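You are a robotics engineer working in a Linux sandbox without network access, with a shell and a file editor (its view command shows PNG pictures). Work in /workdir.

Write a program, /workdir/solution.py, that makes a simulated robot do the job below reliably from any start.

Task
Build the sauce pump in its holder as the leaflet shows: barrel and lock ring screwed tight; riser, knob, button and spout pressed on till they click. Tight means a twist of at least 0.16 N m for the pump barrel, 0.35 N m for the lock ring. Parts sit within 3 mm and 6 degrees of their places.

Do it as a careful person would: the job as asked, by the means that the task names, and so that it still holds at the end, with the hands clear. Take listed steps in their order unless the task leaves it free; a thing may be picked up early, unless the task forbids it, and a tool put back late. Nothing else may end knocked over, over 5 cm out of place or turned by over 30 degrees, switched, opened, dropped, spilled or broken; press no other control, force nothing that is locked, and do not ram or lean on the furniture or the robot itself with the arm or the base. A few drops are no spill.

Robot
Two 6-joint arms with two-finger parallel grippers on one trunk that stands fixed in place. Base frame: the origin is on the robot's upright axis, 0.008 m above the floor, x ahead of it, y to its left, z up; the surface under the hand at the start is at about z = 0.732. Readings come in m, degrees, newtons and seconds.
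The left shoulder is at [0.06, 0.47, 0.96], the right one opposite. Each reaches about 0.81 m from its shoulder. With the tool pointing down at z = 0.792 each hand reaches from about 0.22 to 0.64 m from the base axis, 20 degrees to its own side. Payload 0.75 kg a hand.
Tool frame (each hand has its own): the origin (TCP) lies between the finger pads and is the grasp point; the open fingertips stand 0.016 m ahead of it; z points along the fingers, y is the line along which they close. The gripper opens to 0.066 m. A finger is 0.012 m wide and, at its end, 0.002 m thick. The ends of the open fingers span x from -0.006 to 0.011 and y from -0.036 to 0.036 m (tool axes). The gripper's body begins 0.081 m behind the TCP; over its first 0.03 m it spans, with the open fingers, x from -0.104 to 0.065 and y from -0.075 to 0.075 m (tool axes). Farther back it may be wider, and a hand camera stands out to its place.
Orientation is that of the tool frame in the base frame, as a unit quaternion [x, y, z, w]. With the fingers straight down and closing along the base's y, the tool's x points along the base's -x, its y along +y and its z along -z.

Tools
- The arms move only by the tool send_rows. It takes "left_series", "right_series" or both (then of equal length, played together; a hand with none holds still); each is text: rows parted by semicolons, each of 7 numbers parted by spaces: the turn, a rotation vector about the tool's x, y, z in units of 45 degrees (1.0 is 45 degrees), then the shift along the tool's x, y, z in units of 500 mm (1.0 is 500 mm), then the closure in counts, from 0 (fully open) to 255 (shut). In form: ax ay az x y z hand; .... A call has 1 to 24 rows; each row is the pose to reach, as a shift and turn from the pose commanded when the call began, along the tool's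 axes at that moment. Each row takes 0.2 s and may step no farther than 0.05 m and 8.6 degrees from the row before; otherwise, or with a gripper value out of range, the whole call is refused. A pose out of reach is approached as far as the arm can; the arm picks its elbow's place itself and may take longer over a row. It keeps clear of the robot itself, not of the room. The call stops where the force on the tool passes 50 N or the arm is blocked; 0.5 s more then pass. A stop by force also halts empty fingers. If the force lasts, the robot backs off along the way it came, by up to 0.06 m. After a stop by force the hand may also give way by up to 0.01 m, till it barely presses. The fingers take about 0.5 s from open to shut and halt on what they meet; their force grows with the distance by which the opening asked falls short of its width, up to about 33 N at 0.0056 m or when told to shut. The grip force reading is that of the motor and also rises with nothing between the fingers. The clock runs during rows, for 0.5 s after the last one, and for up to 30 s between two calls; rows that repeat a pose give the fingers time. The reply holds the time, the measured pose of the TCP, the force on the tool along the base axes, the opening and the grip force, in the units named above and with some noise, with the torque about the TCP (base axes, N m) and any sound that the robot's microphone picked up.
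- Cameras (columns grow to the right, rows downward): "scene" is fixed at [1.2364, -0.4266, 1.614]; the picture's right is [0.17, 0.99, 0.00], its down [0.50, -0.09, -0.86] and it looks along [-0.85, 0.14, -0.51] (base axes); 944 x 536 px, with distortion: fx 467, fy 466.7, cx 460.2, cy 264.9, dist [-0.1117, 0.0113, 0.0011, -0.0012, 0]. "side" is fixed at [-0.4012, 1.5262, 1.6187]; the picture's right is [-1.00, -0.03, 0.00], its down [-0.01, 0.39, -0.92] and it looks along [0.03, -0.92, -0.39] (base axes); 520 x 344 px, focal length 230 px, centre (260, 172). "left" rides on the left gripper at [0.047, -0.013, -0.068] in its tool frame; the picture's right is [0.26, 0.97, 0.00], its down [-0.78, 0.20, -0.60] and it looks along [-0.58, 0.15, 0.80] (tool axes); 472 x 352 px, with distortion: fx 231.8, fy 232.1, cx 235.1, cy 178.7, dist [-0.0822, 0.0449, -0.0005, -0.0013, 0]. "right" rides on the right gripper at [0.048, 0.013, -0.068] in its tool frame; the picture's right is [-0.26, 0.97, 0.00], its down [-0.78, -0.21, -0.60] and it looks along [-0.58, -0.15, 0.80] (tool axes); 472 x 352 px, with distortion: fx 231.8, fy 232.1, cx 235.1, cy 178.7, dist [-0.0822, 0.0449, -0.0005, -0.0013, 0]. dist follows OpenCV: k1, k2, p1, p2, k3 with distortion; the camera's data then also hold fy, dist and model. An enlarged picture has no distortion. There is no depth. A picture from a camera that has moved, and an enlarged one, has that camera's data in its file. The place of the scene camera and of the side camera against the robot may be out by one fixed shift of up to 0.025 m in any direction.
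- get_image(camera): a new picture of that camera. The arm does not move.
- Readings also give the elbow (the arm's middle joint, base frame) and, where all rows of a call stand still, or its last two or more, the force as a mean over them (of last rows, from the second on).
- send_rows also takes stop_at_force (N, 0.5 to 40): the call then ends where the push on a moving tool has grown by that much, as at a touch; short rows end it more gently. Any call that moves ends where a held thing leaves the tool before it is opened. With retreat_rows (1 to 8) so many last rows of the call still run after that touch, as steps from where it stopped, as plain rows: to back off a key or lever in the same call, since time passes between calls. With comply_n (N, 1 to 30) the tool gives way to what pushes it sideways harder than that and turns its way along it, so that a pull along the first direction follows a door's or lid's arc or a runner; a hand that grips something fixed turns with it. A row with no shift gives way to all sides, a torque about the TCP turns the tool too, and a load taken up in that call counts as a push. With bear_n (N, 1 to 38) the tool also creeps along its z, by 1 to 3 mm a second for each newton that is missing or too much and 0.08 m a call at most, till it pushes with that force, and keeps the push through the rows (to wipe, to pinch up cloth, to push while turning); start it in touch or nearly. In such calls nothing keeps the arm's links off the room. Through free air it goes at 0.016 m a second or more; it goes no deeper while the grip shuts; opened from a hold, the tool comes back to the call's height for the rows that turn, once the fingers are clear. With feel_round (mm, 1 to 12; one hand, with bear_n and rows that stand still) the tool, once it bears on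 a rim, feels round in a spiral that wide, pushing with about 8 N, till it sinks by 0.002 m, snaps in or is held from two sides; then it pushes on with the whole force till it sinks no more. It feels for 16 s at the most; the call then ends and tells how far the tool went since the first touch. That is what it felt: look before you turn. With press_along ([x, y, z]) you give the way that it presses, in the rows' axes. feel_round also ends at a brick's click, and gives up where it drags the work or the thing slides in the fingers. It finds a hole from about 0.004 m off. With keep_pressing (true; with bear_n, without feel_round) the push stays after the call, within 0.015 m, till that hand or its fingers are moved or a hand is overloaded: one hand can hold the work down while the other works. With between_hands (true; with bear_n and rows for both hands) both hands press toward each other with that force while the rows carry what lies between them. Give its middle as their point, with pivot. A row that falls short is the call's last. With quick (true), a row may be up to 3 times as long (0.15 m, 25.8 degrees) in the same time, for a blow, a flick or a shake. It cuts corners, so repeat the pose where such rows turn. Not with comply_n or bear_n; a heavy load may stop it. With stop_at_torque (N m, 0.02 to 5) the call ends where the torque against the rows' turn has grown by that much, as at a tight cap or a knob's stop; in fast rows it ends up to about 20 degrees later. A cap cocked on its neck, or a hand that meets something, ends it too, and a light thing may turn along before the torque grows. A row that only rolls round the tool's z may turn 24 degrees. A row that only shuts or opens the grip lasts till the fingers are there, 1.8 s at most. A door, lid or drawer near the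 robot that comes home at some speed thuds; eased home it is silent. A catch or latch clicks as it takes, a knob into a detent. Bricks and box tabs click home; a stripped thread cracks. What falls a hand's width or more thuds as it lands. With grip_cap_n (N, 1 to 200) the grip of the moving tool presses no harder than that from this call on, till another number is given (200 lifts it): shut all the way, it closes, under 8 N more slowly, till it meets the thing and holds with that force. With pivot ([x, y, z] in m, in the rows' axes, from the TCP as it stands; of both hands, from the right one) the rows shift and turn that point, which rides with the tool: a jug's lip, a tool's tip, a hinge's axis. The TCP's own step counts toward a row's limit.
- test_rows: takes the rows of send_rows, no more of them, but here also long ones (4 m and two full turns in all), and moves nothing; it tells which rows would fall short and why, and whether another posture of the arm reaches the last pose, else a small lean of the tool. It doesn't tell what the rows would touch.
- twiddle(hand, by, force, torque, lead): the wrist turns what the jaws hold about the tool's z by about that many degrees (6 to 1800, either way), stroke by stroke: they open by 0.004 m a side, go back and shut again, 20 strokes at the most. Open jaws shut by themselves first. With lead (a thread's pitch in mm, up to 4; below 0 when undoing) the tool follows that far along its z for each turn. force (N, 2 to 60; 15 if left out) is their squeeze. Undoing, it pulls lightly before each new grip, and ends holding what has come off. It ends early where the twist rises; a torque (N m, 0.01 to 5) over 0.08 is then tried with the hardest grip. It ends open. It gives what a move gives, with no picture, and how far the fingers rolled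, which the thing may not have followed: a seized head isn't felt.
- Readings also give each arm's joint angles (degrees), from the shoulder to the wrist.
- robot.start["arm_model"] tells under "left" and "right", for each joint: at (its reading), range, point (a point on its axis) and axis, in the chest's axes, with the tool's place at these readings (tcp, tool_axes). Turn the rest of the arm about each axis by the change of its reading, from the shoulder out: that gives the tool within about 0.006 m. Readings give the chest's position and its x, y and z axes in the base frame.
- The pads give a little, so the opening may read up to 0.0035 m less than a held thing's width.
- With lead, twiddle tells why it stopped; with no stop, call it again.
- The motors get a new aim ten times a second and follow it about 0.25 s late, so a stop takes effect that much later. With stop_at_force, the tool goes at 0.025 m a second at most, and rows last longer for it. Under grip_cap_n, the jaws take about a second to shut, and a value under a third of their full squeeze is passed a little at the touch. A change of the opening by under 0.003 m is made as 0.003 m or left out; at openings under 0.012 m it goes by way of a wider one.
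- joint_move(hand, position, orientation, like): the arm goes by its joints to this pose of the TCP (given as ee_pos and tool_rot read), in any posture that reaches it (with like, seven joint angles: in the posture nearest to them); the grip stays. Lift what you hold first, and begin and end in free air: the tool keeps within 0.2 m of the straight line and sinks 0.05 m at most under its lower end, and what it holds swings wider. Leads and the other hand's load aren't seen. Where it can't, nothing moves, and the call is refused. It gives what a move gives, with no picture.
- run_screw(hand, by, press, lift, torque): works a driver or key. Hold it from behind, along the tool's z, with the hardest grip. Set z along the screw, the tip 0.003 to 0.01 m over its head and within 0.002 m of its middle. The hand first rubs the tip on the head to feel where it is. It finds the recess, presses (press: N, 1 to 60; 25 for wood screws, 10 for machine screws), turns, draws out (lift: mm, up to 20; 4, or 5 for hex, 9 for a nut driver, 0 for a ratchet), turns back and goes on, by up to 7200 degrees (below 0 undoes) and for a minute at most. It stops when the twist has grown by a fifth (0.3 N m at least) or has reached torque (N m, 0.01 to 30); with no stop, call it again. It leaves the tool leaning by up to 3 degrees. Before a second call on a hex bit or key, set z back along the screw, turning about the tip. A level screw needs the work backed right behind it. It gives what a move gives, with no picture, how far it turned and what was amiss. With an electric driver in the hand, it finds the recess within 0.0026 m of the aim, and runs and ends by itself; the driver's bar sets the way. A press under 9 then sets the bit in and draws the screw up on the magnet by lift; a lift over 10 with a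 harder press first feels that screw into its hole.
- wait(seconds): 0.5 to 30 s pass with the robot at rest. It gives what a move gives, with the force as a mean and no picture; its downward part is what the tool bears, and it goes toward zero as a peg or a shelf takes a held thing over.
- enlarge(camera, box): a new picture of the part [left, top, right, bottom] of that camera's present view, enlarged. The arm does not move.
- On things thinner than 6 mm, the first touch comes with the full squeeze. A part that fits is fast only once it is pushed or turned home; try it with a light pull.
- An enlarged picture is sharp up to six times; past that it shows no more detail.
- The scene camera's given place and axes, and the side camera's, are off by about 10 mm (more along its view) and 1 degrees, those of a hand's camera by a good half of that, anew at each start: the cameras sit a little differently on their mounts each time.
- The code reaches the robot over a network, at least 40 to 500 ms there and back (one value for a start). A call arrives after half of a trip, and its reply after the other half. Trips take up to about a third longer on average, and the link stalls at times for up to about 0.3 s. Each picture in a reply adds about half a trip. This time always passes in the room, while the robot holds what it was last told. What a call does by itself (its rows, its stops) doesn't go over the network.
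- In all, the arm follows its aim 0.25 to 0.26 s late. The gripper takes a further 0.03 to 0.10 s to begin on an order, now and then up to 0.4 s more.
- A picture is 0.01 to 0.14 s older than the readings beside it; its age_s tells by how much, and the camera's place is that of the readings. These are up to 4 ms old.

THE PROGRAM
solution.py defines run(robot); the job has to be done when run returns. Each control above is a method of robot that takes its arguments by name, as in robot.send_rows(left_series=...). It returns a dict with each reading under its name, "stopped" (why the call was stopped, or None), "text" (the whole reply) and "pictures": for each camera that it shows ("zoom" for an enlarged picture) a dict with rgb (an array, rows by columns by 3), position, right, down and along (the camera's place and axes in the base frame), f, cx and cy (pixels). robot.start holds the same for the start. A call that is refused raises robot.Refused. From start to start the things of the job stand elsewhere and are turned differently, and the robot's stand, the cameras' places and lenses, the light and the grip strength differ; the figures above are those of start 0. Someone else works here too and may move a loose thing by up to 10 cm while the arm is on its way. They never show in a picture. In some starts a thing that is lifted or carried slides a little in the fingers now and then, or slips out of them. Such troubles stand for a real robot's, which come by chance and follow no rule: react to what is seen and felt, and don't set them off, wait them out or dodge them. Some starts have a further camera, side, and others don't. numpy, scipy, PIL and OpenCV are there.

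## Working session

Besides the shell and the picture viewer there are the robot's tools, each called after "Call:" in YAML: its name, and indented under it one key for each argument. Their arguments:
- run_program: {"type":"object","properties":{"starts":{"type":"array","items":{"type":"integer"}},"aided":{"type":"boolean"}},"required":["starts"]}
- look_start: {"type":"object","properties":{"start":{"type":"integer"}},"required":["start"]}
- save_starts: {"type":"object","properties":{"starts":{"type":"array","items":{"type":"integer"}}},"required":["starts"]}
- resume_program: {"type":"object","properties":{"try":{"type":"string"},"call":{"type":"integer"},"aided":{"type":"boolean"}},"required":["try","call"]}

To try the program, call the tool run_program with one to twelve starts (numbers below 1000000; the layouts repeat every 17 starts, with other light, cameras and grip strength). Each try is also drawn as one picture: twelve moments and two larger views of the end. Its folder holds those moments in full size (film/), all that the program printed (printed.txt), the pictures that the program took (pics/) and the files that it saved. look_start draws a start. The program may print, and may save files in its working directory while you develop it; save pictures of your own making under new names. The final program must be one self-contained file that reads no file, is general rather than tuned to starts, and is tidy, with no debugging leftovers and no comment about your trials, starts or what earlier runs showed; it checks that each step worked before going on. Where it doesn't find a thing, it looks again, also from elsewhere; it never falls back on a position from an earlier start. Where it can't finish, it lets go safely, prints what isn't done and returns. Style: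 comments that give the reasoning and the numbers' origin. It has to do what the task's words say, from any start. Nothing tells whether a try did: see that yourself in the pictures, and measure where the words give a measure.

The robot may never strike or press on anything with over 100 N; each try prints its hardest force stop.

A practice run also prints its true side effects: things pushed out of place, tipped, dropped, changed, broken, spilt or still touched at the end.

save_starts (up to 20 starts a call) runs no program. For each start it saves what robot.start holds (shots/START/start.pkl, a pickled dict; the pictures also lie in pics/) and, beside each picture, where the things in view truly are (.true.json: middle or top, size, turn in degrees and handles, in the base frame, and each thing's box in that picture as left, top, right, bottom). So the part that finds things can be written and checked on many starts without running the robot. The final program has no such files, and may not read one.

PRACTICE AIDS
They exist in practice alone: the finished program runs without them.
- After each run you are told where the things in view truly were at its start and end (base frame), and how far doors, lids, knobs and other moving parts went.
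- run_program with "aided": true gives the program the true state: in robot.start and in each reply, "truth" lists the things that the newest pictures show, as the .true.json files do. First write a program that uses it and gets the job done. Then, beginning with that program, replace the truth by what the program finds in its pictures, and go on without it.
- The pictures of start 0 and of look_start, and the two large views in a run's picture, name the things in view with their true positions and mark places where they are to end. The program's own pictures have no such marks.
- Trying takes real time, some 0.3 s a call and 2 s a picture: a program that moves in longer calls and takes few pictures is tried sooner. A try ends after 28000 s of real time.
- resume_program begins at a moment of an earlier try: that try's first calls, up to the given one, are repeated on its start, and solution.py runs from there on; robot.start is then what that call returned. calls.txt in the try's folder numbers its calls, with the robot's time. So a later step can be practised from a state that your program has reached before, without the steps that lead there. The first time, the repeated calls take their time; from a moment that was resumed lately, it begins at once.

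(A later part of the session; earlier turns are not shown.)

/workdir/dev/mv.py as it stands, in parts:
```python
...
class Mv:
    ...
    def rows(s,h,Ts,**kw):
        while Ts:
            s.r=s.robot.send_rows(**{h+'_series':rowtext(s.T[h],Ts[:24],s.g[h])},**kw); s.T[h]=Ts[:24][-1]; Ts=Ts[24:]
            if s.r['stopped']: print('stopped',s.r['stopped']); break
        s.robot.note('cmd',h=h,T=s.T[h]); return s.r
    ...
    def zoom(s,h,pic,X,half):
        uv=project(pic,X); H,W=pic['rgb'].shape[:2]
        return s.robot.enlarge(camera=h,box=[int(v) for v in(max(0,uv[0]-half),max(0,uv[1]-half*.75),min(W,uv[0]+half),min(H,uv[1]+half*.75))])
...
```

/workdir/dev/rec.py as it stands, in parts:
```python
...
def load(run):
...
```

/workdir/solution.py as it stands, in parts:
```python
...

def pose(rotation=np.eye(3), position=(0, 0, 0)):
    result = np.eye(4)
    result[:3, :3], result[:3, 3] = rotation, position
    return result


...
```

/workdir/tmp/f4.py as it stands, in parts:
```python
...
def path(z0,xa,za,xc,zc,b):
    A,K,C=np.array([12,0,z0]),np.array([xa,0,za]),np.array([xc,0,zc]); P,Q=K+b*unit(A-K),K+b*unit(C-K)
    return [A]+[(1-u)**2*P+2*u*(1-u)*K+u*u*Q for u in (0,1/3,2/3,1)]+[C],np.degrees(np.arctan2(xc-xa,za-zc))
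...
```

```bash
cd /workdir && cmp solution.py tmp/solution_060.py && echo same
ls runs/060_start128 runs/060_start128/film; ls runs/060_start128/pics | tail -8; cat tmp/sheet.py
```

```text
same
runs/060_start128:
calls.txt
film
film.png
pics
printed.txt
solution.py

runs/060_start128/film:
00_0s.png
01_54s.png
02_91s.png
03_191s.png
04_310s.png
05_506s.png
06_696s.png
07_1015s.png
08_1188s.png
09_1460s.png
10_1706s.png
11_2064s.png
924_zoom.json
924_zoom.png
926_zoom.json
926_zoom.png
943_zoom.json
943_zoom.png
945_zoom.json
945_zoom.png
import sys,glob,cv2,numpy as np,os
run=sys.argv[1]; a,z=int(sys.argv[2]),int(sys.argv[3]); st=int(sys.argv[4]) if len(sys.argv)>4 else 1
F=[f for f in sorted(glob.glob(f'runs/{run}/pics/*.png'),key=lambda f:int(os.path.basename(f).split('_')[0])) if a<=int(os.path.basename(f).split('_')[0])<=z][::st]
ims=[]
for f in F:
    im=cv2.resize(cv2.imread(f),(320,240),interpolation=cv2.INTER_AREA); cv2.putText(im,os.path.basename(f)[:-4],(4,16),0,.55,(0,255,255),2); ims.append(im)
while len(ims)%5: ims.append(np.zeros((240,320,3),np.uint8))
cv2.imwrite('tmp/a.png',np.vstack([np.hstack(ims[i:i+5]) for i in range(0,len(ims),5)])); print(len(F))
```

View /workdir/runs/060_start128/film.png

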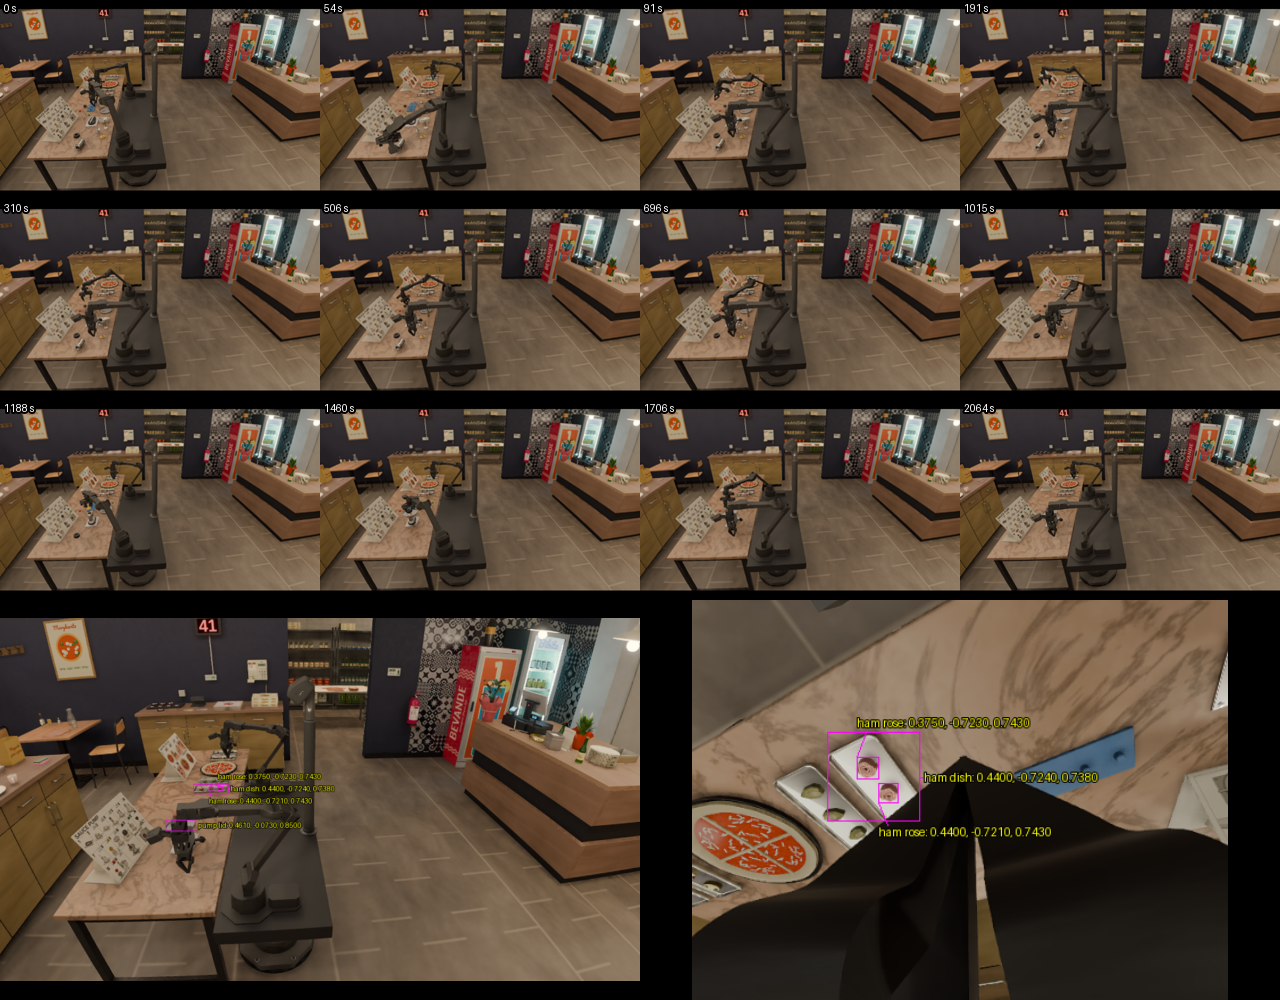

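```bash
cd /workdir && cat > tmp/lastpics.py <<'E'
import sys,glob,cv2,numpy as np,os
n=int(sys.argv[1]); rows=[]
for run in sys.argv[2:]:
    F=sorted(glob.glob(f'runs/{run}/pics/*.png'),key=lambda f:int(os.path.basename(f).split('_')[0]))[-n:]
    for f in F:
        im=cv2.resize(cv2.imread(f),(240,180),interpolation=cv2.INTER_AREA); im=(255*(im/255.)**.7).astype(np.uint8)
        cv2.putText(im,run[9:]+':'+os.path.basename(f).split('_')[0],(4,14),0,.45,(0,255,255),1); rows.append(im)
cv2.imwrite('tmp/a.png',np.vstack([np.hstack(rows[i:i+7]) for i in range(0,len(rows),7)]))
E
python3 tmp/lastpics.py 14 060_start128 060_start129 060_start132 060_start134
```

```text
(no output)
```

View /workdir/tmp/a.png

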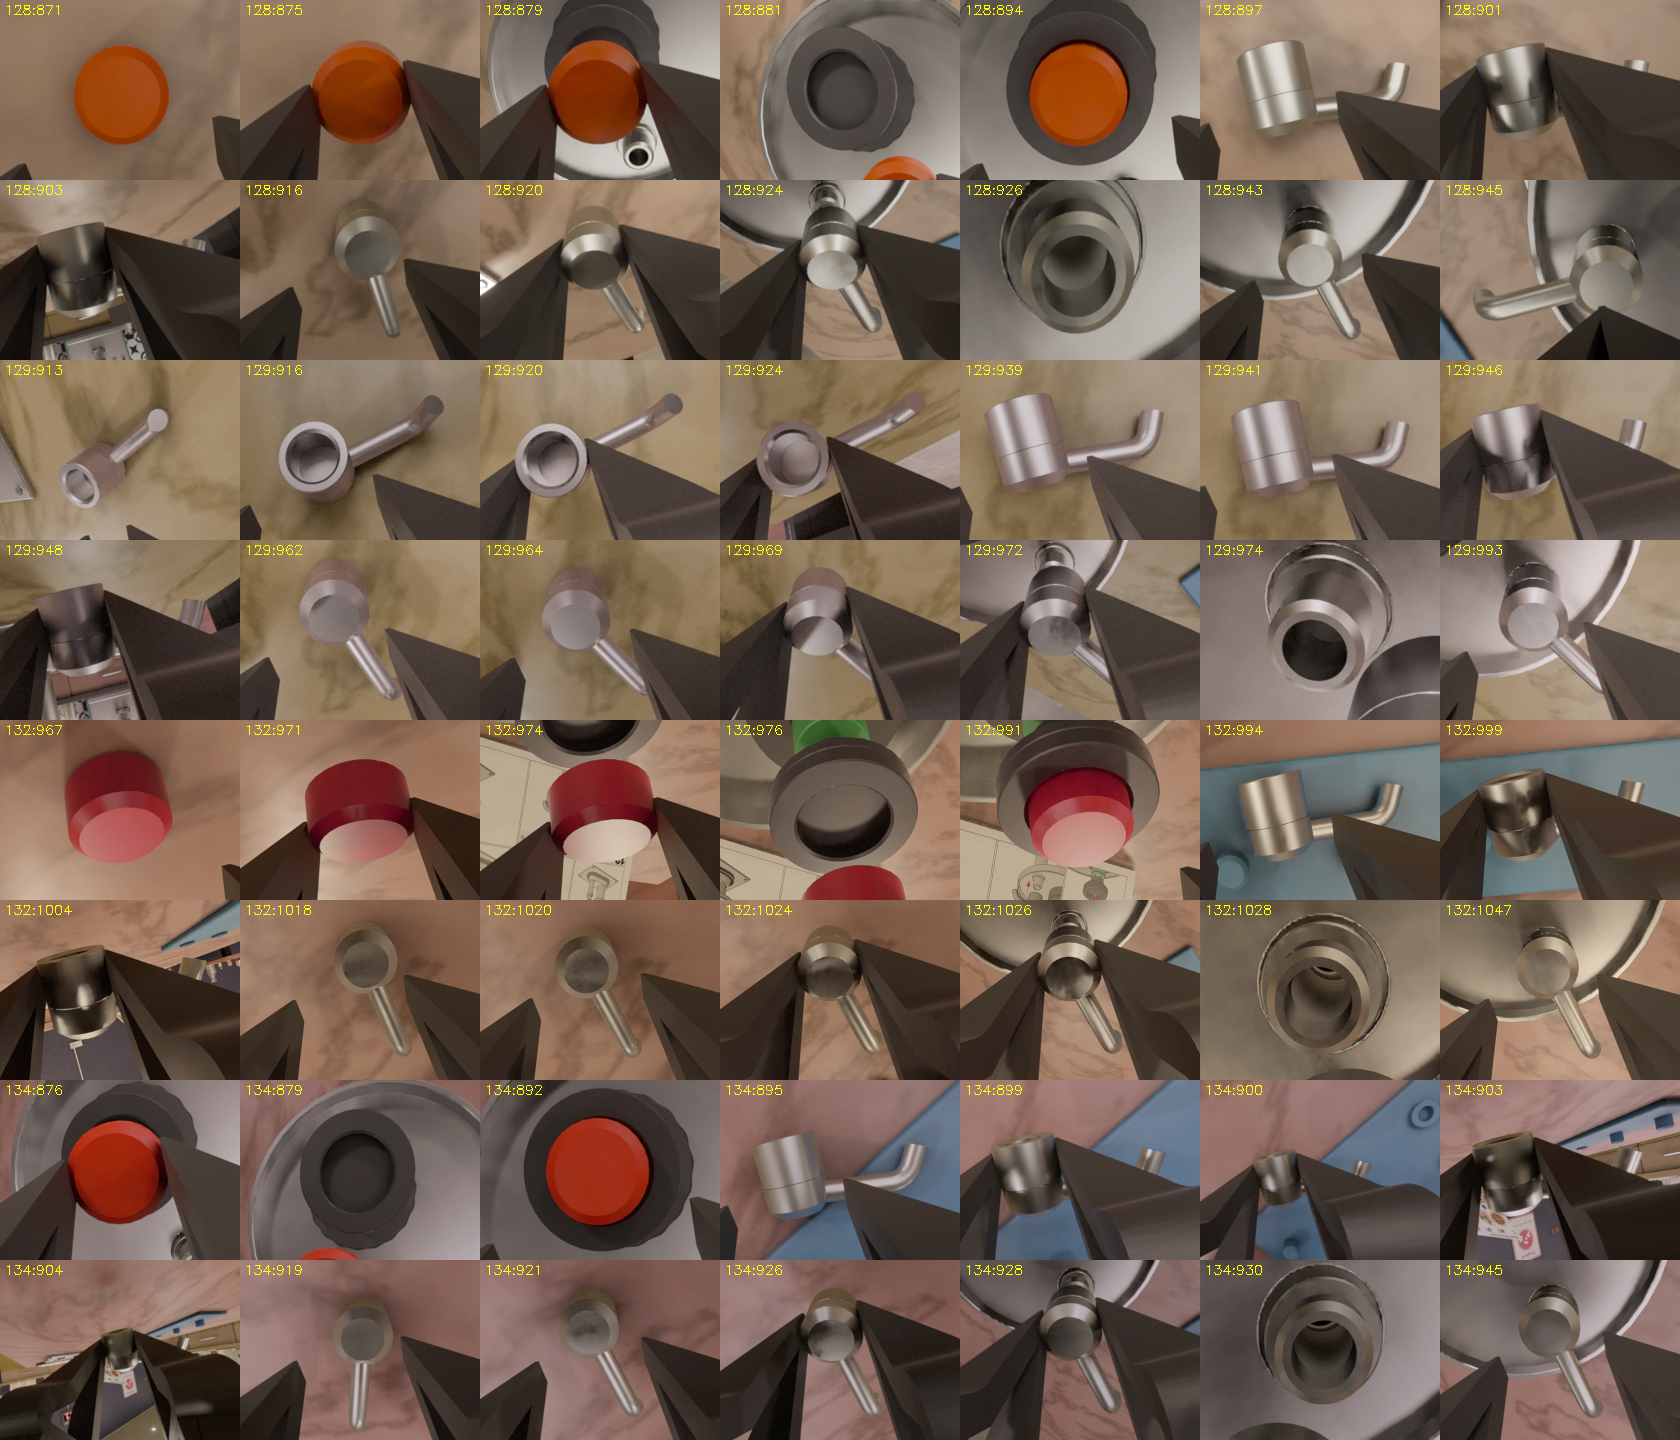

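```bash
cd /workdir && python3 tmp/sheet.py 060_start129 830 912
```

```text
20
```

View /workdir/tmp/a.png

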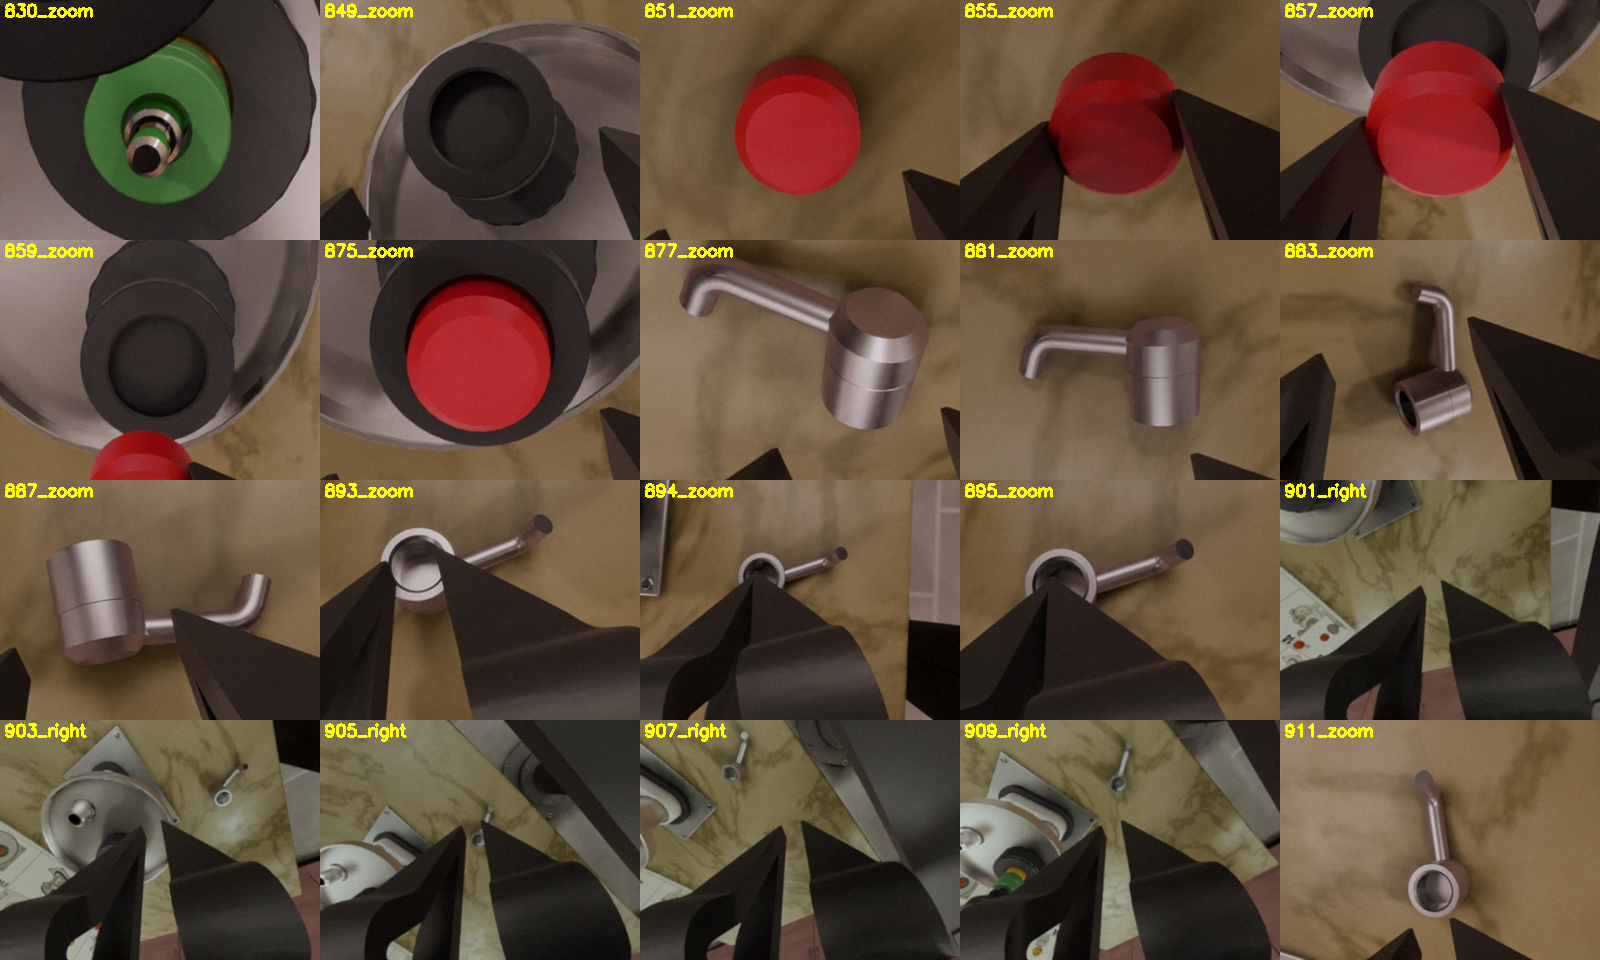

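```bash
cd /workdir && cat > tmp/balls.py <<'E'
import glob,cv2,numpy as np,os,json
S={127:[(.512,-.02),(.513,-.086),.755],128:[(.46,-.052),(.459,-.118),.753],129:[(.46,-.149),(.46,-.215),.757],130:[(.512,-.148),(.514,-.214),.754],131:[(.501,.007),(.493,-.058),.763],
132:[(.496,.006),(.489,-.06),.756],133:[(.481,.134),(.481,.068),.764],134:[(.496,-.019),(.491,-.085),.763],135:[(.484,.075),(.483,.009),.762],136:[(.471,.056),(.474,-.01),.754]}
ims=[]
for s,(a,b,z) in S.items():
    J=[(int(os.path.basename(f).split('_')[0]),f,json.load(open(f))) for f in glob.glob(f'runs/060_start{s}/pics/*zoom.json')]
    for p in (a,b):
        C=[]
        for n,f,j in sorted(J,key=lambda t:t[0]):
            if n>520: break
            d=np.array([*p,z+.003])-j['position']; h,w=cv2.imread(f[:-4]+'png').shape[:2]
            ray=np.array(j['along'])+(w/2-j['cx'])/j['f']*np.array(j['right'])+(h/2-j['cy'])/j['f']*np.array(j['down']); ray/=np.linalg.norm(ray)
            if np.linalg.norm(np.cross(d,ray))<.022 and w/j['f']*np.linalg.norm(d)<.11: C.append((w/j['f']*np.linalg.norm(d),n,f))
        _,n,f=min(C,key=lambda c:(round(c[0],2),-c[1]))
        im=cv2.resize(cv2.imread(f[:-4]+'png'),(240,180),interpolation=cv2.INTER_AREA); im=(255*(im/255.)**.7).astype(np.uint8)
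        cv2.putText(im,f'{s}:{n}',(4,14),0,.45,(0,255,255),1); ims.append(im); print(s,[c[1] for c in C])
cv2.imwrite('tmp/a.png',np.vstack([np.hstack(ims[i:i+4]) for i in range(0,20,4)]))
E
python3 tmp/balls.py; grep -n -i -E '(#|""").*\b(trial|tried|starts?|runs?|earlier|debug|todo)\b' solution.py | cut -c1-170; grep -n "open(\|pickle\|imwrite\|truth" solution.py; sed -n 1,30p solution.py
```

```text
127 [231]
127 [254, 430]
128 [220, 230]
128 [246, 251, 363]
129 [229]
129 [216, 249, 253, 379]
130 [180, 191]
130 [200, 205, 209]
131 [195, 211, 457]
131 [223, 233, 237, 405]
132 [186, 197, 408]
132 [199, 205, 209]
133 [231, 245]
133 [257, 263, 267, 421]
134 [219, 231, 386, 435]
134 [244, 247, 250, 254, 386]
135 [207, 220, 424]
135 [234, 243, 364]
136 [181, 194]
136 [206, 208, 213, 217, 334]
112:# Link lengths and joint ranges as in robot.start["arm_model"], whose third joint is a dummy.
261:        """Aims from start to end, halved until each is within what a row may step."""
364:        """Postures from start to goal with all joints turning evenly, which never leaves their ranges."""
1127:    # Glints on a steel tube run like its outlines as seen from the side.
1290:        # The spring's coils run across its axis.
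2526:    """Carry out an action on a part. If it goes wrong, start over, and first find the part unless it is still held."""
import itertools
from collections import namedtuple
from copy import copy
from functools import cache, cached_property
from heapq import heappop, heappush
from operator import itemgetter

import cv2
import numpy as np
from scipy.spatial import ConvexHull, cKDTree
from scipy.spatial.distance import cdist
from scipy.spatial.transform import Rotation

# Lengths are in metres and poses are 4 x 4 matrices in the base frame, unless a name says otherwise.
MM = 0.001
UP = np.array([0.0, 0.0, 1.0])


class Trouble(Exception):
    """A step did not work out."""


class Lost(Trouble):
    """A part is not where it was thought to be."""


class Barred(Trouble):
    """No chain of holds takes a part where it is to go."""
```

View /workdir/tmp/a.png

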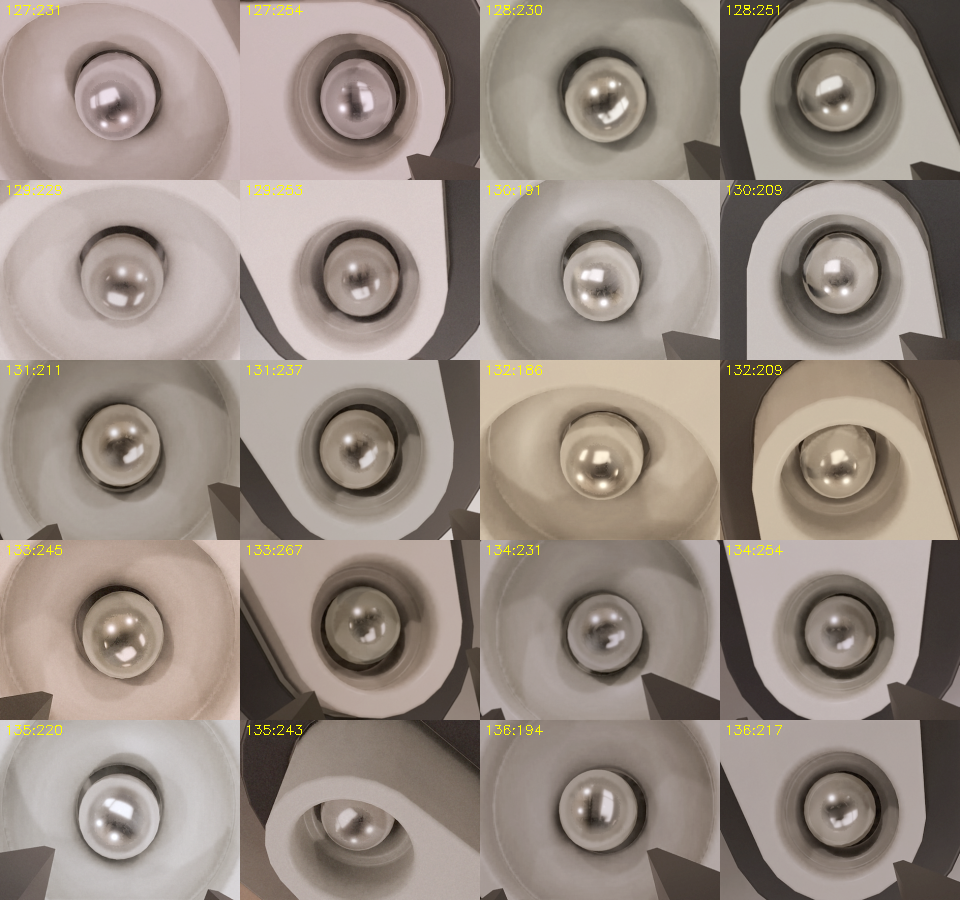

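Call:
run_program:
  starts: [137,138,139,140,141,142,143,144,145,146]

```text
start 137: the program ran to its end; ended at 2250 s after 956 calls; force stops 0; side effects: none; picture: runs/061_start137/film.png
truly, at the start (base frame, m): valve block middle [0.366, 0.321, 0.763], turned -160.0 degrees; valve ball middle [0.473, -0.421, 0.754], turned -49.0 degrees; return spring middle [0.385, 0.105, 0.769], turned 64.0 degrees; piston middle [0.312, 0.122, 0.799], turned -115.0 degrees; rod guide middle [0.346, 0.023, 0.758], turned 40.0 degrees; pump lid middle [0.401, -0.258, 0.753], turned -97.0 degrees; portion ring middle [0.316, -0.367, 0.751], turned 12.0 degrees; portion ring middle [0.353, -0.038, 0.751], turned -12.0 degrees; pump barrel middle [0.522, 0.17, 0.771], turned 8.0 degrees; riser pipe middle [0.67, -0.302, 0.761], turned -95.0 degrees; lock ring middle [0.39, 0.218, 0.757], turned 177.0 degrees; pump knob middle [0.625, -0.451, 0.758], turned -88.0 degrees; colour button middle [0.276, -0.202, 0.754], turned -137.0 degrees; spout middle [0.547, 0.006, 0.764], turned 179.0 degrees; drying board middle [0.551, -0.29, 0.757], turned -92.0 degrees; pump leaflet middle [0.745, 0.071, 0.879], turned -88.0 degrees
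truly, at the end (base frame, m): valve block middle [0.486, -0.023, 0.768], turned -94.0 degrees; piston middle [0.489, 0.005, 0.871], turned -146.0 degrees; rod guide middle [0.489, 0.004, 0.876], turned -19.0 degrees; pump lid middle [0.487, -0.018, 0.865], turned -95.0 degrees; portion ring middle [0.489, 0.005, 0.893], turned -69.0 degrees; pump barrel middle [0.488, 0.005, 0.824], turned 176.0 degrees; riser pipe middle [0.484, -0.061, 0.828], turned -50.0 degrees; lock ring middle [0.488, 0.005, 0.872], turned 44.0 degrees; pump knob middle [0.489, 0.005, 0.925], turned 50.0 degrees; colour button middle [0.489, 0.005, 0.94], turned 173.0 degrees; spout middle [0.482, -0.082, 0.882], turned -94.0 degrees; ham rose middle [0.371, -0.663, 0.758], turned -109.0 degrees; ham rose middle [0.436, -0.663, 0.758], turned 106.0 degrees; ham dish middle [0.436, -0.666, 0.753], turned -92.0 degrees; ham rose middle [0.501, -0.666, 0.758], turned -83.0 degrees; artichoke quarter middle [0.366, -0.792, 0.757], turned -101.0 degrees

start 138: the program ran to its end; ended at 2152 s after 910 calls; force stops 0; side effects: none; picture: runs/061_start138/film.png
truly, at the start (base frame, m): valve block middle [0.342, 0.457, 0.759], turned 86.0 degrees; valve ball middle [0.342, -0.36, 0.75], turned -137.0 degrees; valve ball middle [0.553, 0.07, 0.75], turned -60.0 degrees; return spring middle [0.595, 0.205, 0.764], turned -46.0 degrees; piston middle [0.454, 0.339, 0.795], turned 13.0 degrees; rod guide middle [0.312, 0.204, 0.754], turned -73.0 degrees; pump lid middle [0.384, -0.109, 0.749], turned 178.0 degrees; portion ring middle [0.244, -0.194, 0.746], turned -87.0 degrees; portion ring middle [0.427, -0.216, 0.746], turned 175.0 degrees; pump barrel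 middle [0.333, 0.091, 0.767], turned 69.0 degrees; riser pipe middle [0.357, -0.293, 0.756], turned -10.0 degrees; lock ring middle [0.508, 0.261, 0.753], turned -152.0 degrees; pump knob middle [0.642, -0.217, 0.753], turned 58.0 degrees; colour button middle [0.634, -0.134, 0.749], turned -15.0 degrees; spout middle [0.513, -0.389, 0.751], turned -2.0 degrees; drying board middle [0.525, -0.159, 0.753], turned -90.0 degrees
truly, at the end (base frame, m): valve block middle [0.453, 0.104, 0.764], turned -92.0 degrees; piston middle [0.453, 0.133, 0.867], turned -112.0 degrees; pump lid middle [0.453, 0.111, 0.861], turned -92.0 degrees; portion ring middle [0.453, 0.132, 0.897], turned -160.0 degrees; riser pipe middle [0.451, 0.066, 0.823], turned -101.0 degrees; lock ring middle [0.453, 0.132, 0.868], turned -13.0 degrees; pump knob middle [0.453, 0.133, 0.92], turned 55.0 degrees; colour button middle [0.453, 0.133, 0.934], turned -13.0 degrees; spout middle [0.451, 0.045, 0.878], turned -92.0 degrees; ham rose middle [0.357, -0.537, 0.754], turned -108.0 degrees; ham rose middle [0.422, -0.536, 0.754], turned 107.0 degrees; ham dish middle [0.422, -0.539, 0.749], turned -90.0 degrees; artichoke quarter middle [0.356, -0.666, 0.752], turned -99.0 degrees; artichoke quarter middle [0.421, -0.668, 0.752], turned 77.0 degrees; ham rose middle [0.487, -0.536, 0.754], turned -81.0 degrees; artichoke dish middle [0.421, -0.669, 0.749], turned -90.0 degrees

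start 139: the program ran to its end; ended at 1972 s after 899 calls; force stops 0; side effects: none; picture: runs/061_start139/film.png
truly, at the start (base frame, m): valve block middle [0.417, 0.457, 0.757], turned -66.0 degrees; valve ball middle [0.335, -0.138, 0.748], turned -179.0 degrees; valve ball middle [0.479, -0.008, 0.748], turned 97.0 degrees; return spring middle [0.533, 0.414, 0.762], turned -74.0 degrees; piston middle [0.345, 0.382, 0.793], turned -61.0 degrees; rod guide middle [0.419, 0.627, 0.752], turned -86.0 degrees; pump lid middle [0.337, 0.089, 0.747], turned 173.0 degrees; portion ring middle [0.472, 0.043, 0.744], turned -35.0 degrees; portion ring middle [0.384, -0.042, 0.744], turned -107.0 degrees; pump barrel middle [0.401, 0.299, 0.765], turned -176.0 degrees; riser pipe middle [0.509, 0.302, 0.757], turned 148.0 degrees; lock ring middle [0.282, 0.263, 0.751], turned -123.0 degrees; pump knob middle [0.531, -0.29, 0.751], turned 23.0 degrees; colour button middle [0.432, -0.033, 0.747], turned 128.0 degrees; spout middle [0.645, 0.167, 0.75], turned -102.0 degrees; drying board middle [0.573, -0.064, 0.751], turned -83.0 degrees
truly, at the end (base frame, m): valve block middle [0.467, 0.189, 0.762], turned -84.0 degrees; piston middle [0.464, 0.217, 0.865], turned 159.0 degrees; pump lid middle [0.468, 0.195, 0.859], turned -86.0 degrees; portion ring middle [0.464, 0.217, 0.895], turned -41.0 degrees; pump barrel middle [0.465, 0.217, 0.817], turned 52.0 degrees; riser pipe middle [0.471, 0.152, 0.821], turned 92.0 degrees; lock ring middle [0.465, 0.217, 0.866], turned -142.0 degrees; pump knob middle [0.464, 0.217, 0.918], turned 122.0 degrees; colour button middle [0.464, 0.217, 0.932], turned 135.0 degrees; spout middle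 [0.473, 0.131, 0.876], turned -84.0 degrees; ham rose middle [0.454, -0.46, 0.752], turned -100.0 degrees; artichoke quarter middle [0.469, -0.588, 0.75], turned -92.0 degrees; ham rose middle [0.519, -0.45, 0.752], turned 115.0 degrees; ham dish middle [0.519, -0.453, 0.747], turned -83.0 degrees; artichoke quarter middle [0.534, -0.581, 0.75], turned 85.0 degrees; artichoke dish middle [0.534, -0.582, 0.747], turned -83.0 degrees
riser pipe: it does not go in
spout: it is no longer there

start 140: the program ran to its end; ended at 3267 s after 1548 calls; force stops 0; side effects: none; picture: runs/061_start140/film.png
truly, at the start (base frame, m): valve block middle [0.329, -0.041, 0.75], turned 70.0 degrees; valve ball middle [0.3, -0.283, 0.741], turned 42.0 degrees; return spring middle [0.417, 0.382, 0.755], turned 138.0 degrees; piston middle [0.451, 0.147, 0.786], turned 158.0 degrees; rod guide middle [0.322, 0.085, 0.745], turned -134.0 degrees; pump lid middle [0.418, -0.209, 0.74], turned -93.0 degrees; portion ring middle [0.296, -0.212, 0.737], turned 44.0 degrees; portion ring middle [0.502, -0.382, 0.737], turned -108.0 degrees; pump barrel middle [0.596, -0.077, 0.758], turned -1.0 degrees; riser pipe middle [0.444, -0.054, 0.752], turned -142.0 degrees; lock ring middle [0.316, 0.223, 0.744], turned -34.0 degrees; pump knob middle [0.323, -0.397, 0.744], turned -94.0 degrees; colour button middle [0.682, -0.289, 0.74], turned 57.0 degrees; spout middle [0.608, 0.112, 0.743], turned -73.0 degrees; drying board middle [0.575, -0.255, 0.744], turned -87.0 degrees
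truly, at the end (base frame, m): valve block middle [0.485, 0.005, 0.755], turned -88.0 degrees; return spring middle [0.485, 0.033, 0.782], turned 5.0 degrees; piston middle [0.484, 0.032, 0.858], turned 101.0 degrees; pump lid middle [0.484, 0.01, 0.852], turned -87.0 degrees; portion ring middle [0.485, 0.032, 0.888], turned -171.0 degrees; pump barrel middle [0.484, 0.033, 0.81], turned -103.0 degrees; riser pipe middle [0.486, -0.033, 0.814], turned -73.0 degrees; lock ring middle [0.484, 0.033, 0.859], turned -125.0 degrees; pump knob middle [0.484, 0.032, 0.911], turned 8.0 degrees; colour button middle [0.484, 0.032, 0.925], turned 106.0 degrees; spout middle [0.488, -0.054, 0.869], turned -85.0 degrees; ham rose middle [0.432, -0.643, 0.745], turned -104.0 degrees; ham rose middle [0.497, -0.638, 0.745], turned 111.0 degrees; ham dish middle [0.497, -0.64, 0.74], turned -87.0 degrees
The pump barrel was turned until the fingers slipped, but the full twist was not felt.
riser pipe: the fingers missed it
pump lid: it does not show at its place
spout: it is no longer there

start 141: the program ran to its end; ended at 1998 s after 908 calls; force stops 0; side effects: none; picture: runs/061_start141/film.png
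truly, at the start (base frame, m): valve block middle [0.586, 0.272, 0.759], turned -100.0 degrees; valve ball middle [0.524, 0.05, 0.755], turned 45.0 degrees; valve ball middle [0.558, -0.12, 0.758], turned 167.0 degrees; return spring middle [0.347, 0.145, 0.764], turned 123.0 degrees; piston middle [0.623, 0.168, 0.795], turned 170.0 degrees; rod guide middle [0.3, 0.222, 0.754], turned -91.0 degrees; pump lid middle [0.371, -0.107, 0.749], turned -71.0 degrees; portion ring middle [0.38, -0.284, 0.746], turned 13.0 degrees; portion ring middle [0.479, -0.255, 0.746], turned -152.0 degrees; pump barrel middle [0.308, 0.323, 0.767], turned 146.0 degrees; riser pipe middle [0.602, -0.046, 0.762], turned 34.0 degrees; lock ring middle [0.453, 0.463, 0.753], turned 114.0 degrees; pump knob middle [0.473, -0.408, 0.753], turned -5.0 degrees; colour button middle [0.599, -0.317, 0.749], turned -90.0 degrees; spout middle [0.563, 0.141, 0.757], turned 100.0 degrees; drying board middle [0.591, -0.162, 0.753], turned -94.0 degrees
truly, at the end (base frame, m): valve block middle [0.481, 0.067, 0.764], turned -92.0 degrees; piston middle [0.482, 0.094, 0.867], turned 102.0 degrees; rod guide middle [0.482, 0.094, 0.872], turned 155.0 degrees; pump lid middle [0.482, 0.074, 0.861], turned -92.0 degrees; portion ring middle [0.482, 0.094, 0.897], turned 40.0 degrees; portion ring middle [0.483, 0.094, 0.888], turned -81.0 degrees; pump barrel middle [0.482, 0.095, 0.819], turned 58.0 degrees; riser pipe middle [0.48, 0.029, 0.823], turned -104.0 degrees; lock ring middle [0.482, 0.095, 0.868], turned -9.0 degrees; pump knob middle [0.482, 0.094, 0.92], turned 112.0 degrees; colour button middle [0.482, 0.094, 0.934], turned 154.0 degrees; spout middle [0.48, 0.008, 0.878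], turned -91.0 degrees; ham rose middle [0.392, -0.577, 0.754], turned -107.0 degrees; ham rose middle [0.457, -0.575, 0.754], turned 108.0 degrees; ham dish middle [0.457, -0.578, 0.749], turned -90.0 degrees; artichoke quarter middle [0.392, -0.706, 0.752], turned -99.0 degrees
pump barrel: it has shifted in the fingers

start 142: the program ran to its end; ended at 2004 s after 863 calls; force stops 0; side effects: none; picture: runs/061_start142/film.png
truly, at the start (base frame, m): valve block middle [0.326, 0.12, 0.756], turned 147.0 degrees; valve ball middle [0.558, -0.453, 0.747], turned -161.0 degrees; valve ball middle [0.689, -0.178, 0.747], turned -163.0 degrees; return spring middle [0.52, 0.294, 0.762], turned 164.0 degrees; piston middle [0.385, 0.232, 0.792], turned 126.0 degrees; rod guide middle [0.651, 0.087, 0.751], turned 29.0 degrees; pump lid middle [0.443, -0.222, 0.746], turned 96.0 degrees; portion ring middle [0.385, -0.396, 0.744], turned -5.0 degrees; portion ring middle [0.334, -0.266, 0.744], turned -50.0 degrees; pump barrel middle [0.295, 0.345, 0.764], turned 70.0 degrees; riser pipe middle [0.347, -0.076, 0.754], turned -60.0 degrees; lock ring middle [0.46, 0.15, 0.75], turned -100.0 degrees; pump knob middle [0.771, -0.41, 0.751], turned 149.0 degrees; colour button middle [0.32, -0.319, 0.747], turned 124.0 degrees; spout middle [0.605, -0.121, 0.749], turned 123.0 degrees; drying board middle [0.589, -0.3, 0.75], turned -84.0 degrees
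truly, at the end (base frame, m): valve block middle [0.487, -0.044, 0.761], turned -85.0 degrees; pump lid middle [0.486, -0.037, 0.858], turned -85.0 degrees; portion ring middle [0.485, -0.016, 0.895], turned -20.0 degrees; pump barrel middle [0.484, -0.016, 0.817], turned 169.0 degrees; riser pipe middle [0.49, -0.082, 0.821], turned -69.0 degrees; lock ring middle [0.484, -0.016, 0.865], turned 176.0 degrees; pump knob middle [0.484, -0.016, 0.918], turned 140.0 degrees; colour button middle [0.484, -0.016, 0.932], turned -138.0 degrees; spout middle [0.491, -0.103, 0.875], turned -85.0 degrees; ham rose middle [0.465, -0.694, 0.751], turned -101.0 degrees

start 143: the program ran to its end; ended at 2200 s after 980 calls; force stops 0; side effects: none; picture: runs/061_start143/film.png
truly, at the start (base frame, m): valve block middle [0.348, 0.148, 0.751], turned -64.0 degrees; valve ball middle [0.369, -0.04, 0.742], turned -123.0 degrees; valve ball middle [0.442, -0.272, 0.742], turned -52.0 degrees; return spring middle [0.412, 0.45, 0.756], turned 103.0 degrees; piston middle [0.58, 0.239, 0.787], turned -44.0 degrees; rod guide middle [0.333, 0.335, 0.746], turned 128.0 degrees; pump lid middle [0.383, -0.145, 0.741], turned -95.0 degrees; portion ring middle [0.37, -0.255, 0.738], turned -135.0 degrees; portion ring middle [0.391, 0.017, 0.738], turned 172.0 degrees; pump barrel middle [0.447, 0.341, 0.759], turned 76.0 degrees; riser pipe middle [0.326, -0.397, 0.749], turned 0.0 degrees; lock ring middle [0.628, -0.022, 0.745], turned 142.0 degrees; colour button middle [0.678, -0.162, 0.742], turned 121.0 degrees; spout middle [0.281, -0.295, 0.744], turned -13.0 degrees; drying board middle [0.54, -0.23, 0.745], turned -95.0 degrees
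truly, at the end (base frame, m): valve block middle [0.491, 0.041, 0.756], turned -97.0 degrees; rod guide middle [0.493, 0.068, 0.864], turned 7.0 degrees; pump lid middle [0.492, 0.047, 0.853], turned -97.0 degrees; pump barrel middle [0.494, 0.068, 0.812], turned -157.0 degrees; riser pipe middle [0.486, 0.003, 0.816], turned 170.0 degrees; lock ring middle [0.494, 0.068, 0.86], turned 132.0 degrees; pump knob middle [0.494, 0.068, 0.913], turned 1.0 degrees; colour button middle [0.494, 0.068, 0.927], turned 165.0 degrees; spout middle [0.484, -0.018, 0.87], turned -96.0 degrees; ham rose middle [0.34, -0.592, 0.746], turned -113.0 degrees; ham rose middle [0.405, -0.596, 0.746], turned 102.0 degrees; ham dish middle [0.405, -0.599, 0.741], turned -95.0 degrees; artichoke quarter middle [0.328, -0.72, 0.744], turned -104.0 degrees; ham rose middle [0.47, -0.602, 0.746], turned -86.0 degrees; artichoke quarter middle [0.392, -0.728, 0.744], turned 72.0 degrees; artichoke dish middle [0.392, -0.728, 0.741], turned -95.0 degrees
riser pipe: it does not go in
rod guide: it is no longer there
spout: it is no longer there

start 144: the program ran to its end; ended at 2479 s after 1052 calls; force stops 0; side effects: none; picture: runs/061_start144/film.png
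truly, at the start (base frame, m): valve block middle [0.308, 0.053, 0.75], turned 79.0 degrees; valve ball middle [0.372, -0.373, 0.747], turned -37.0 degrees; valve ball middle [0.519, -0.123, 0.746], turned -116.0 degrees; return spring middle [0.547, 0.17, 0.755], turned -98.0 degrees; piston middle [0.507, 0.092, 0.786], turned 20.0 degrees; rod guide middle [0.409, 0.174, 0.745], turned -103.0 degrees; pump lid middle [0.368, -0.253, 0.74], turned 88.0 degrees; portion ring middle [0.485, -0.394, 0.737], turned -99.0 degrees; portion ring middle [0.372, -0.373, 0.737], turned -77.0 degrees; pump barrel middle [0.414, 0.092, 0.758], turned -168.0 degrees; riser pipe middle [0.712, -0.286, 0.748], turned -154.0 degrees; lock ring middle [0.627, 0.016, 0.744], turned 146.0 degrees; pump knob middle [0.647, -0.101, 0.744], turned 60.0 degrees; colour button middle [0.478, -0.472, 0.74], turned -101.0 degrees; spout middle [0.513, -0.327, 0.743], turned -57.0 degrees; drying board middle [0.594, -0.309, 0.744], turned -88.0 degrees
truly, at the end (base frame, m): valve block middle [0.511, -0.046, 0.755], turned -90.0 degrees; pump lid middle [0.512, -0.041, 0.852], turned -90.0 degrees; pump barrel middle [0.511, -0.018, 0.81], turned 151.0 degrees; lock ring middle [0.511, -0.018, 0.859], turned -156.0 degrees; pump knob middle [0.512, -0.018, 0.911], turned 24.0 degrees; colour button middle [0.512, -0.018, 0.925], turned 70.0 degrees; spout middle [0.512, -0.106, 0.869], turned -90.0 degrees; ham rose middle [0.44, -0.692, 0.745], turned -105.0 degrees; ham rose middle [0.505, -0.688, 0.745], turned 110.0 degrees
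pump barrel: it has shifted in the fingers
pump barrel: it has shifted in the fingers
return spring: it is no longer there

start 145: the program crashed; ended at 2290 s after 896 calls; force stops 0; side effects: none; picture: runs/061_start145/film.png
truly, at the start (base frame, m): valve block middle [0.328, -0.08, 0.748], turned -172.0 degrees; valve ball middle [0.577, -0.362, 0.747], turned 154.0 degrees; valve ball middle [0.574, -0.154, 0.739], turned 12.0 degrees; return spring middle [0.357, 0.1, 0.754], turned -36.0 degrees; piston middle [0.288, 0.053, 0.784], turned -24.0 degrees; rod guide middle [0.297, 0.182, 0.743], turned 175.0 degrees; pump lid middle [0.353, -0.29, 0.738], turned -145.0 degrees; portion ring middle [0.533, -0.207, 0.736], turned -99.0 degrees; portion ring middle [0.3, -0.473, 0.736], turned -168.0 degrees; pump barrel middle [0.475, 0.289, 0.756], turned -96.0 degrees; riser pipe middle [0.463, -0.079, 0.754], turned 168.0 degrees; lock ring middle [0.555, 0.155, 0.742], turned 112.0 degrees; pump knob middle [0.634, -0.393, 0.743], turned -158.0 degrees; colour button middle [0.669, -0.296, 0.739], turned 88.0 degrees; spout middle [0.424, -0.482, 0.741], turned -136.0 degrees; drying board middle [0.543, -0.388, 0.742], turned -87.0 degrees
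truly, at the end (base frame, m): valve block middle [0.46, -0.08, 0.753], turned -91.0 degrees; return spring middle [0.462, -0.052, 0.781], turned -14.0 degrees; piston middle [0.461, -0.051, 0.856], turned -55.0 degrees; rod guide middle [0.461, -0.051, 0.861], turned 34.0 degrees; pump lid middle [0.46, -0.073, 0.85], turned -92.0 degrees; portion ring middle [0.461, -0.051, 0.887], turned -144.0 degrees; portion ring middle [0.461, -0.051, 0.878], turned 101.0 degrees; pump barrel middle [0.46, -0.052, 0.809], turned 161.0 degrees; riser pipe middle [0.459, -0.118, 0.813], turned -32.0 degrees; lock ring middle [0.46, -0.051, 0.857], turned 43.0 degrees; pump knob middle [0.461, -0.051, 0.91], turned -72.0 degrees; colour button middle [0.461, -0.051, 0.924], turned 102.0 degrees; spout middle [0.378, -0.294, 0.765], turned -169.0 degrees; pump leaflet middle [0.764, 0.014, 0.864], turned -96.0 degrees
^^^^^^^^^^^^^^^^^^^^^^^^^^^^^^^^^^^^
  File "solution.py", line 1669, in find_again
    or search(chart, sites, *(kind.usual_rests(), kind.rests)[:len(kind.rests)]))
       ~~~~~~^^^^^^^^^^^^^^^^^^^^^^^^^^^^^^^^^^^^^^^^^^^^^^^^^^^^^^^^^^^^^^^^^^^
  File "solution.py", line 1662, in search
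    return next(filter(None, (hunt(bench, kind, chart, rests, sites) for rests in choices)), None)
  File "solution.py", line 1662, in <genexpr>
    return next(filter(None, (hunt(bench, kind, chart, rests, sites) for rests in choices)), None)
                              ~~~~^^^^^^^^^^^^^^^^^^^^^^^^^^^^^^^^^^
  File "solution.py", line 1586, in hunt
    rated += suspects(bench, kind, chart, rests, carrier)
             ~~~~~~~~^^^^^^^^^^^^^^^^^^^^^^^^^^^^^^^^^^^^
  File "solution.py", line 1538, in suspects
    place, share = match(kind, [place], views, spread, [(carrier.shape, carrier.place)] if carrier else [])
                   ~~~~~^^^^^^^^^^^^^^^^^^^^^^^^^^^^^^^^^^^^^^^^^^^^^^^^^^^^^^^^^^^^^^^^^^^^^^^^^^^^^^^^^^^
  File "solution.py", line 1090, in match
    return likeliest(kind.shape, places, views, spread, hiders=hiders)
  File "solution.py", line 1080, in likeliest
    fits = [fit(shape, place, views, spread, frame, hiders) for place in places]
            ~~~^^^^^^^^^^^^^^^^^^^^^^^^^^^^^^^^^^^^^^^^^^^^
  File "solution.py", line 1042, in fit
    sightings = look(change)
  File "solution.py", line 1038, in look
    seen = [Sighting(view, shape, moved(change) @ place, moves, hiders) for view in views]
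            ~~~~~~~~^^^^^^^^^^^^^^^^^^^^^^^^^^^^^^^^^^^^^^^^^^^^^^^^^^^
  File "solution.py", line 987, in __init__
    points, tangents = shape.lines(eye, max(shape.radius / 25, 2.5 * self.pixel))
                       ~~~~~~~~~~~^^^^^^^^^^^^^^^^^^^^^^^^^^^^^^^^^^^^^^^^^^^^^^^
  File "solution.py", line 730, in lines
    keep = np.abs(self.depth(points)) < 0.25 * MM
                  ~~~~~~~~~~^^^^^^^^
  File "solution.py", line 712, in depth
    inner = np.min([solid.depth(points) for solid in self.solids], axis=0)
                    ~~~~~~~~~~~^^^^^^^^
  File "solution.py", line 627, in depth
    near = self.field[((r - self.low[0]) / self.CELL + 0.5).astype(int),
           ~~~~~~~~~~^^^^^^^^^^^^^^^^^^^^^^^^^^^^^^^^^^^^^^^^^^^^^^^^^^^
                      ((z - self.low[1]) / self.CELL + 0.5).astype(int)]
                      ^^^^^^^^^^^^^^^^^^^^^^^^^^^^^^^^^^^^^^^^^^^^^^^^^^
IndexError: index -9223372036854775808 is out of bounds for axis 0 with size 118

start 146: the program ran to its end; ended at 1819 s after 831 calls; force stops 0; side effects: none; picture: runs/061_start146/film.png
truly, at the start (base frame, m): valve block middle [0.307, -0.087, 0.752], turned 78.0 degrees; valve ball middle [0.362, -0.47, 0.743], turned -161.0 degrees; valve ball middle [0.585, -0.464, 0.751], turned 149.0 degrees; return spring middle [0.379, 0.043, 0.757], turned -23.0 degrees; piston middle [0.451, 0.066, 0.788], turned -131.0 degrees; rod guide middle [0.263, 0.087, 0.747], turned -172.0 degrees; pump lid middle [0.381, -0.355, 0.742], turned 79.0 degrees; portion ring middle [0.329, -0.59, 0.739], turned -146.0 degrees; portion ring middle [0.559, -0.638, 0.739], turned -152.0 degrees; pump barrel middle [0.373, 0.227, 0.76], turned -160.0 degrees; riser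 pipe middle [0.431, -0.075, 0.752], turned 32.0 degrees; lock ring middle [0.579, -0.022, 0.746], turned -62.0 degrees; pump knob middle [0.77, -0.475, 0.746], turned 119.0 degrees; colour button middle [0.358, -0.517, 0.742], turned 115.0 degrees; spout middle [0.571, -0.186, 0.745], turned 125.0 degrees; drying board middle [0.552, -0.472, 0.746], turned -91.0 degrees
truly, at the end (base frame, m): valve block middle [0.459, -0.178, 0.757], turned -89.0 degrees; return spring middle [0.458, -0.148, 0.784], turned -168.0 degrees; piston middle [0.459, -0.15, 0.86], turned 113.0 degrees; rod guide middle [0.459, -0.15, 0.865], turned -49.0 degrees; pump lid middle [0.46, -0.171, 0.854], turned -90.0 degrees; pump barrel middle [0.459, -0.15, 0.812], turned 169.0 degrees; riser pipe middle [0.46, -0.216, 0.816], turned -45.0 degrees; lock ring middle [0.459, -0.15, 0.861], turned -97.0 degrees; pump knob middle [0.459, -0.15, 0.913], turned 177.0 degrees; spout middle [0.46, -0.237, 0.871], turned -88.0 degrees; drying board middle [0.553, -0.472, 0.746], turned -91.0 degrees
rod guide: it is no longer there
spout: it is no longer there
```

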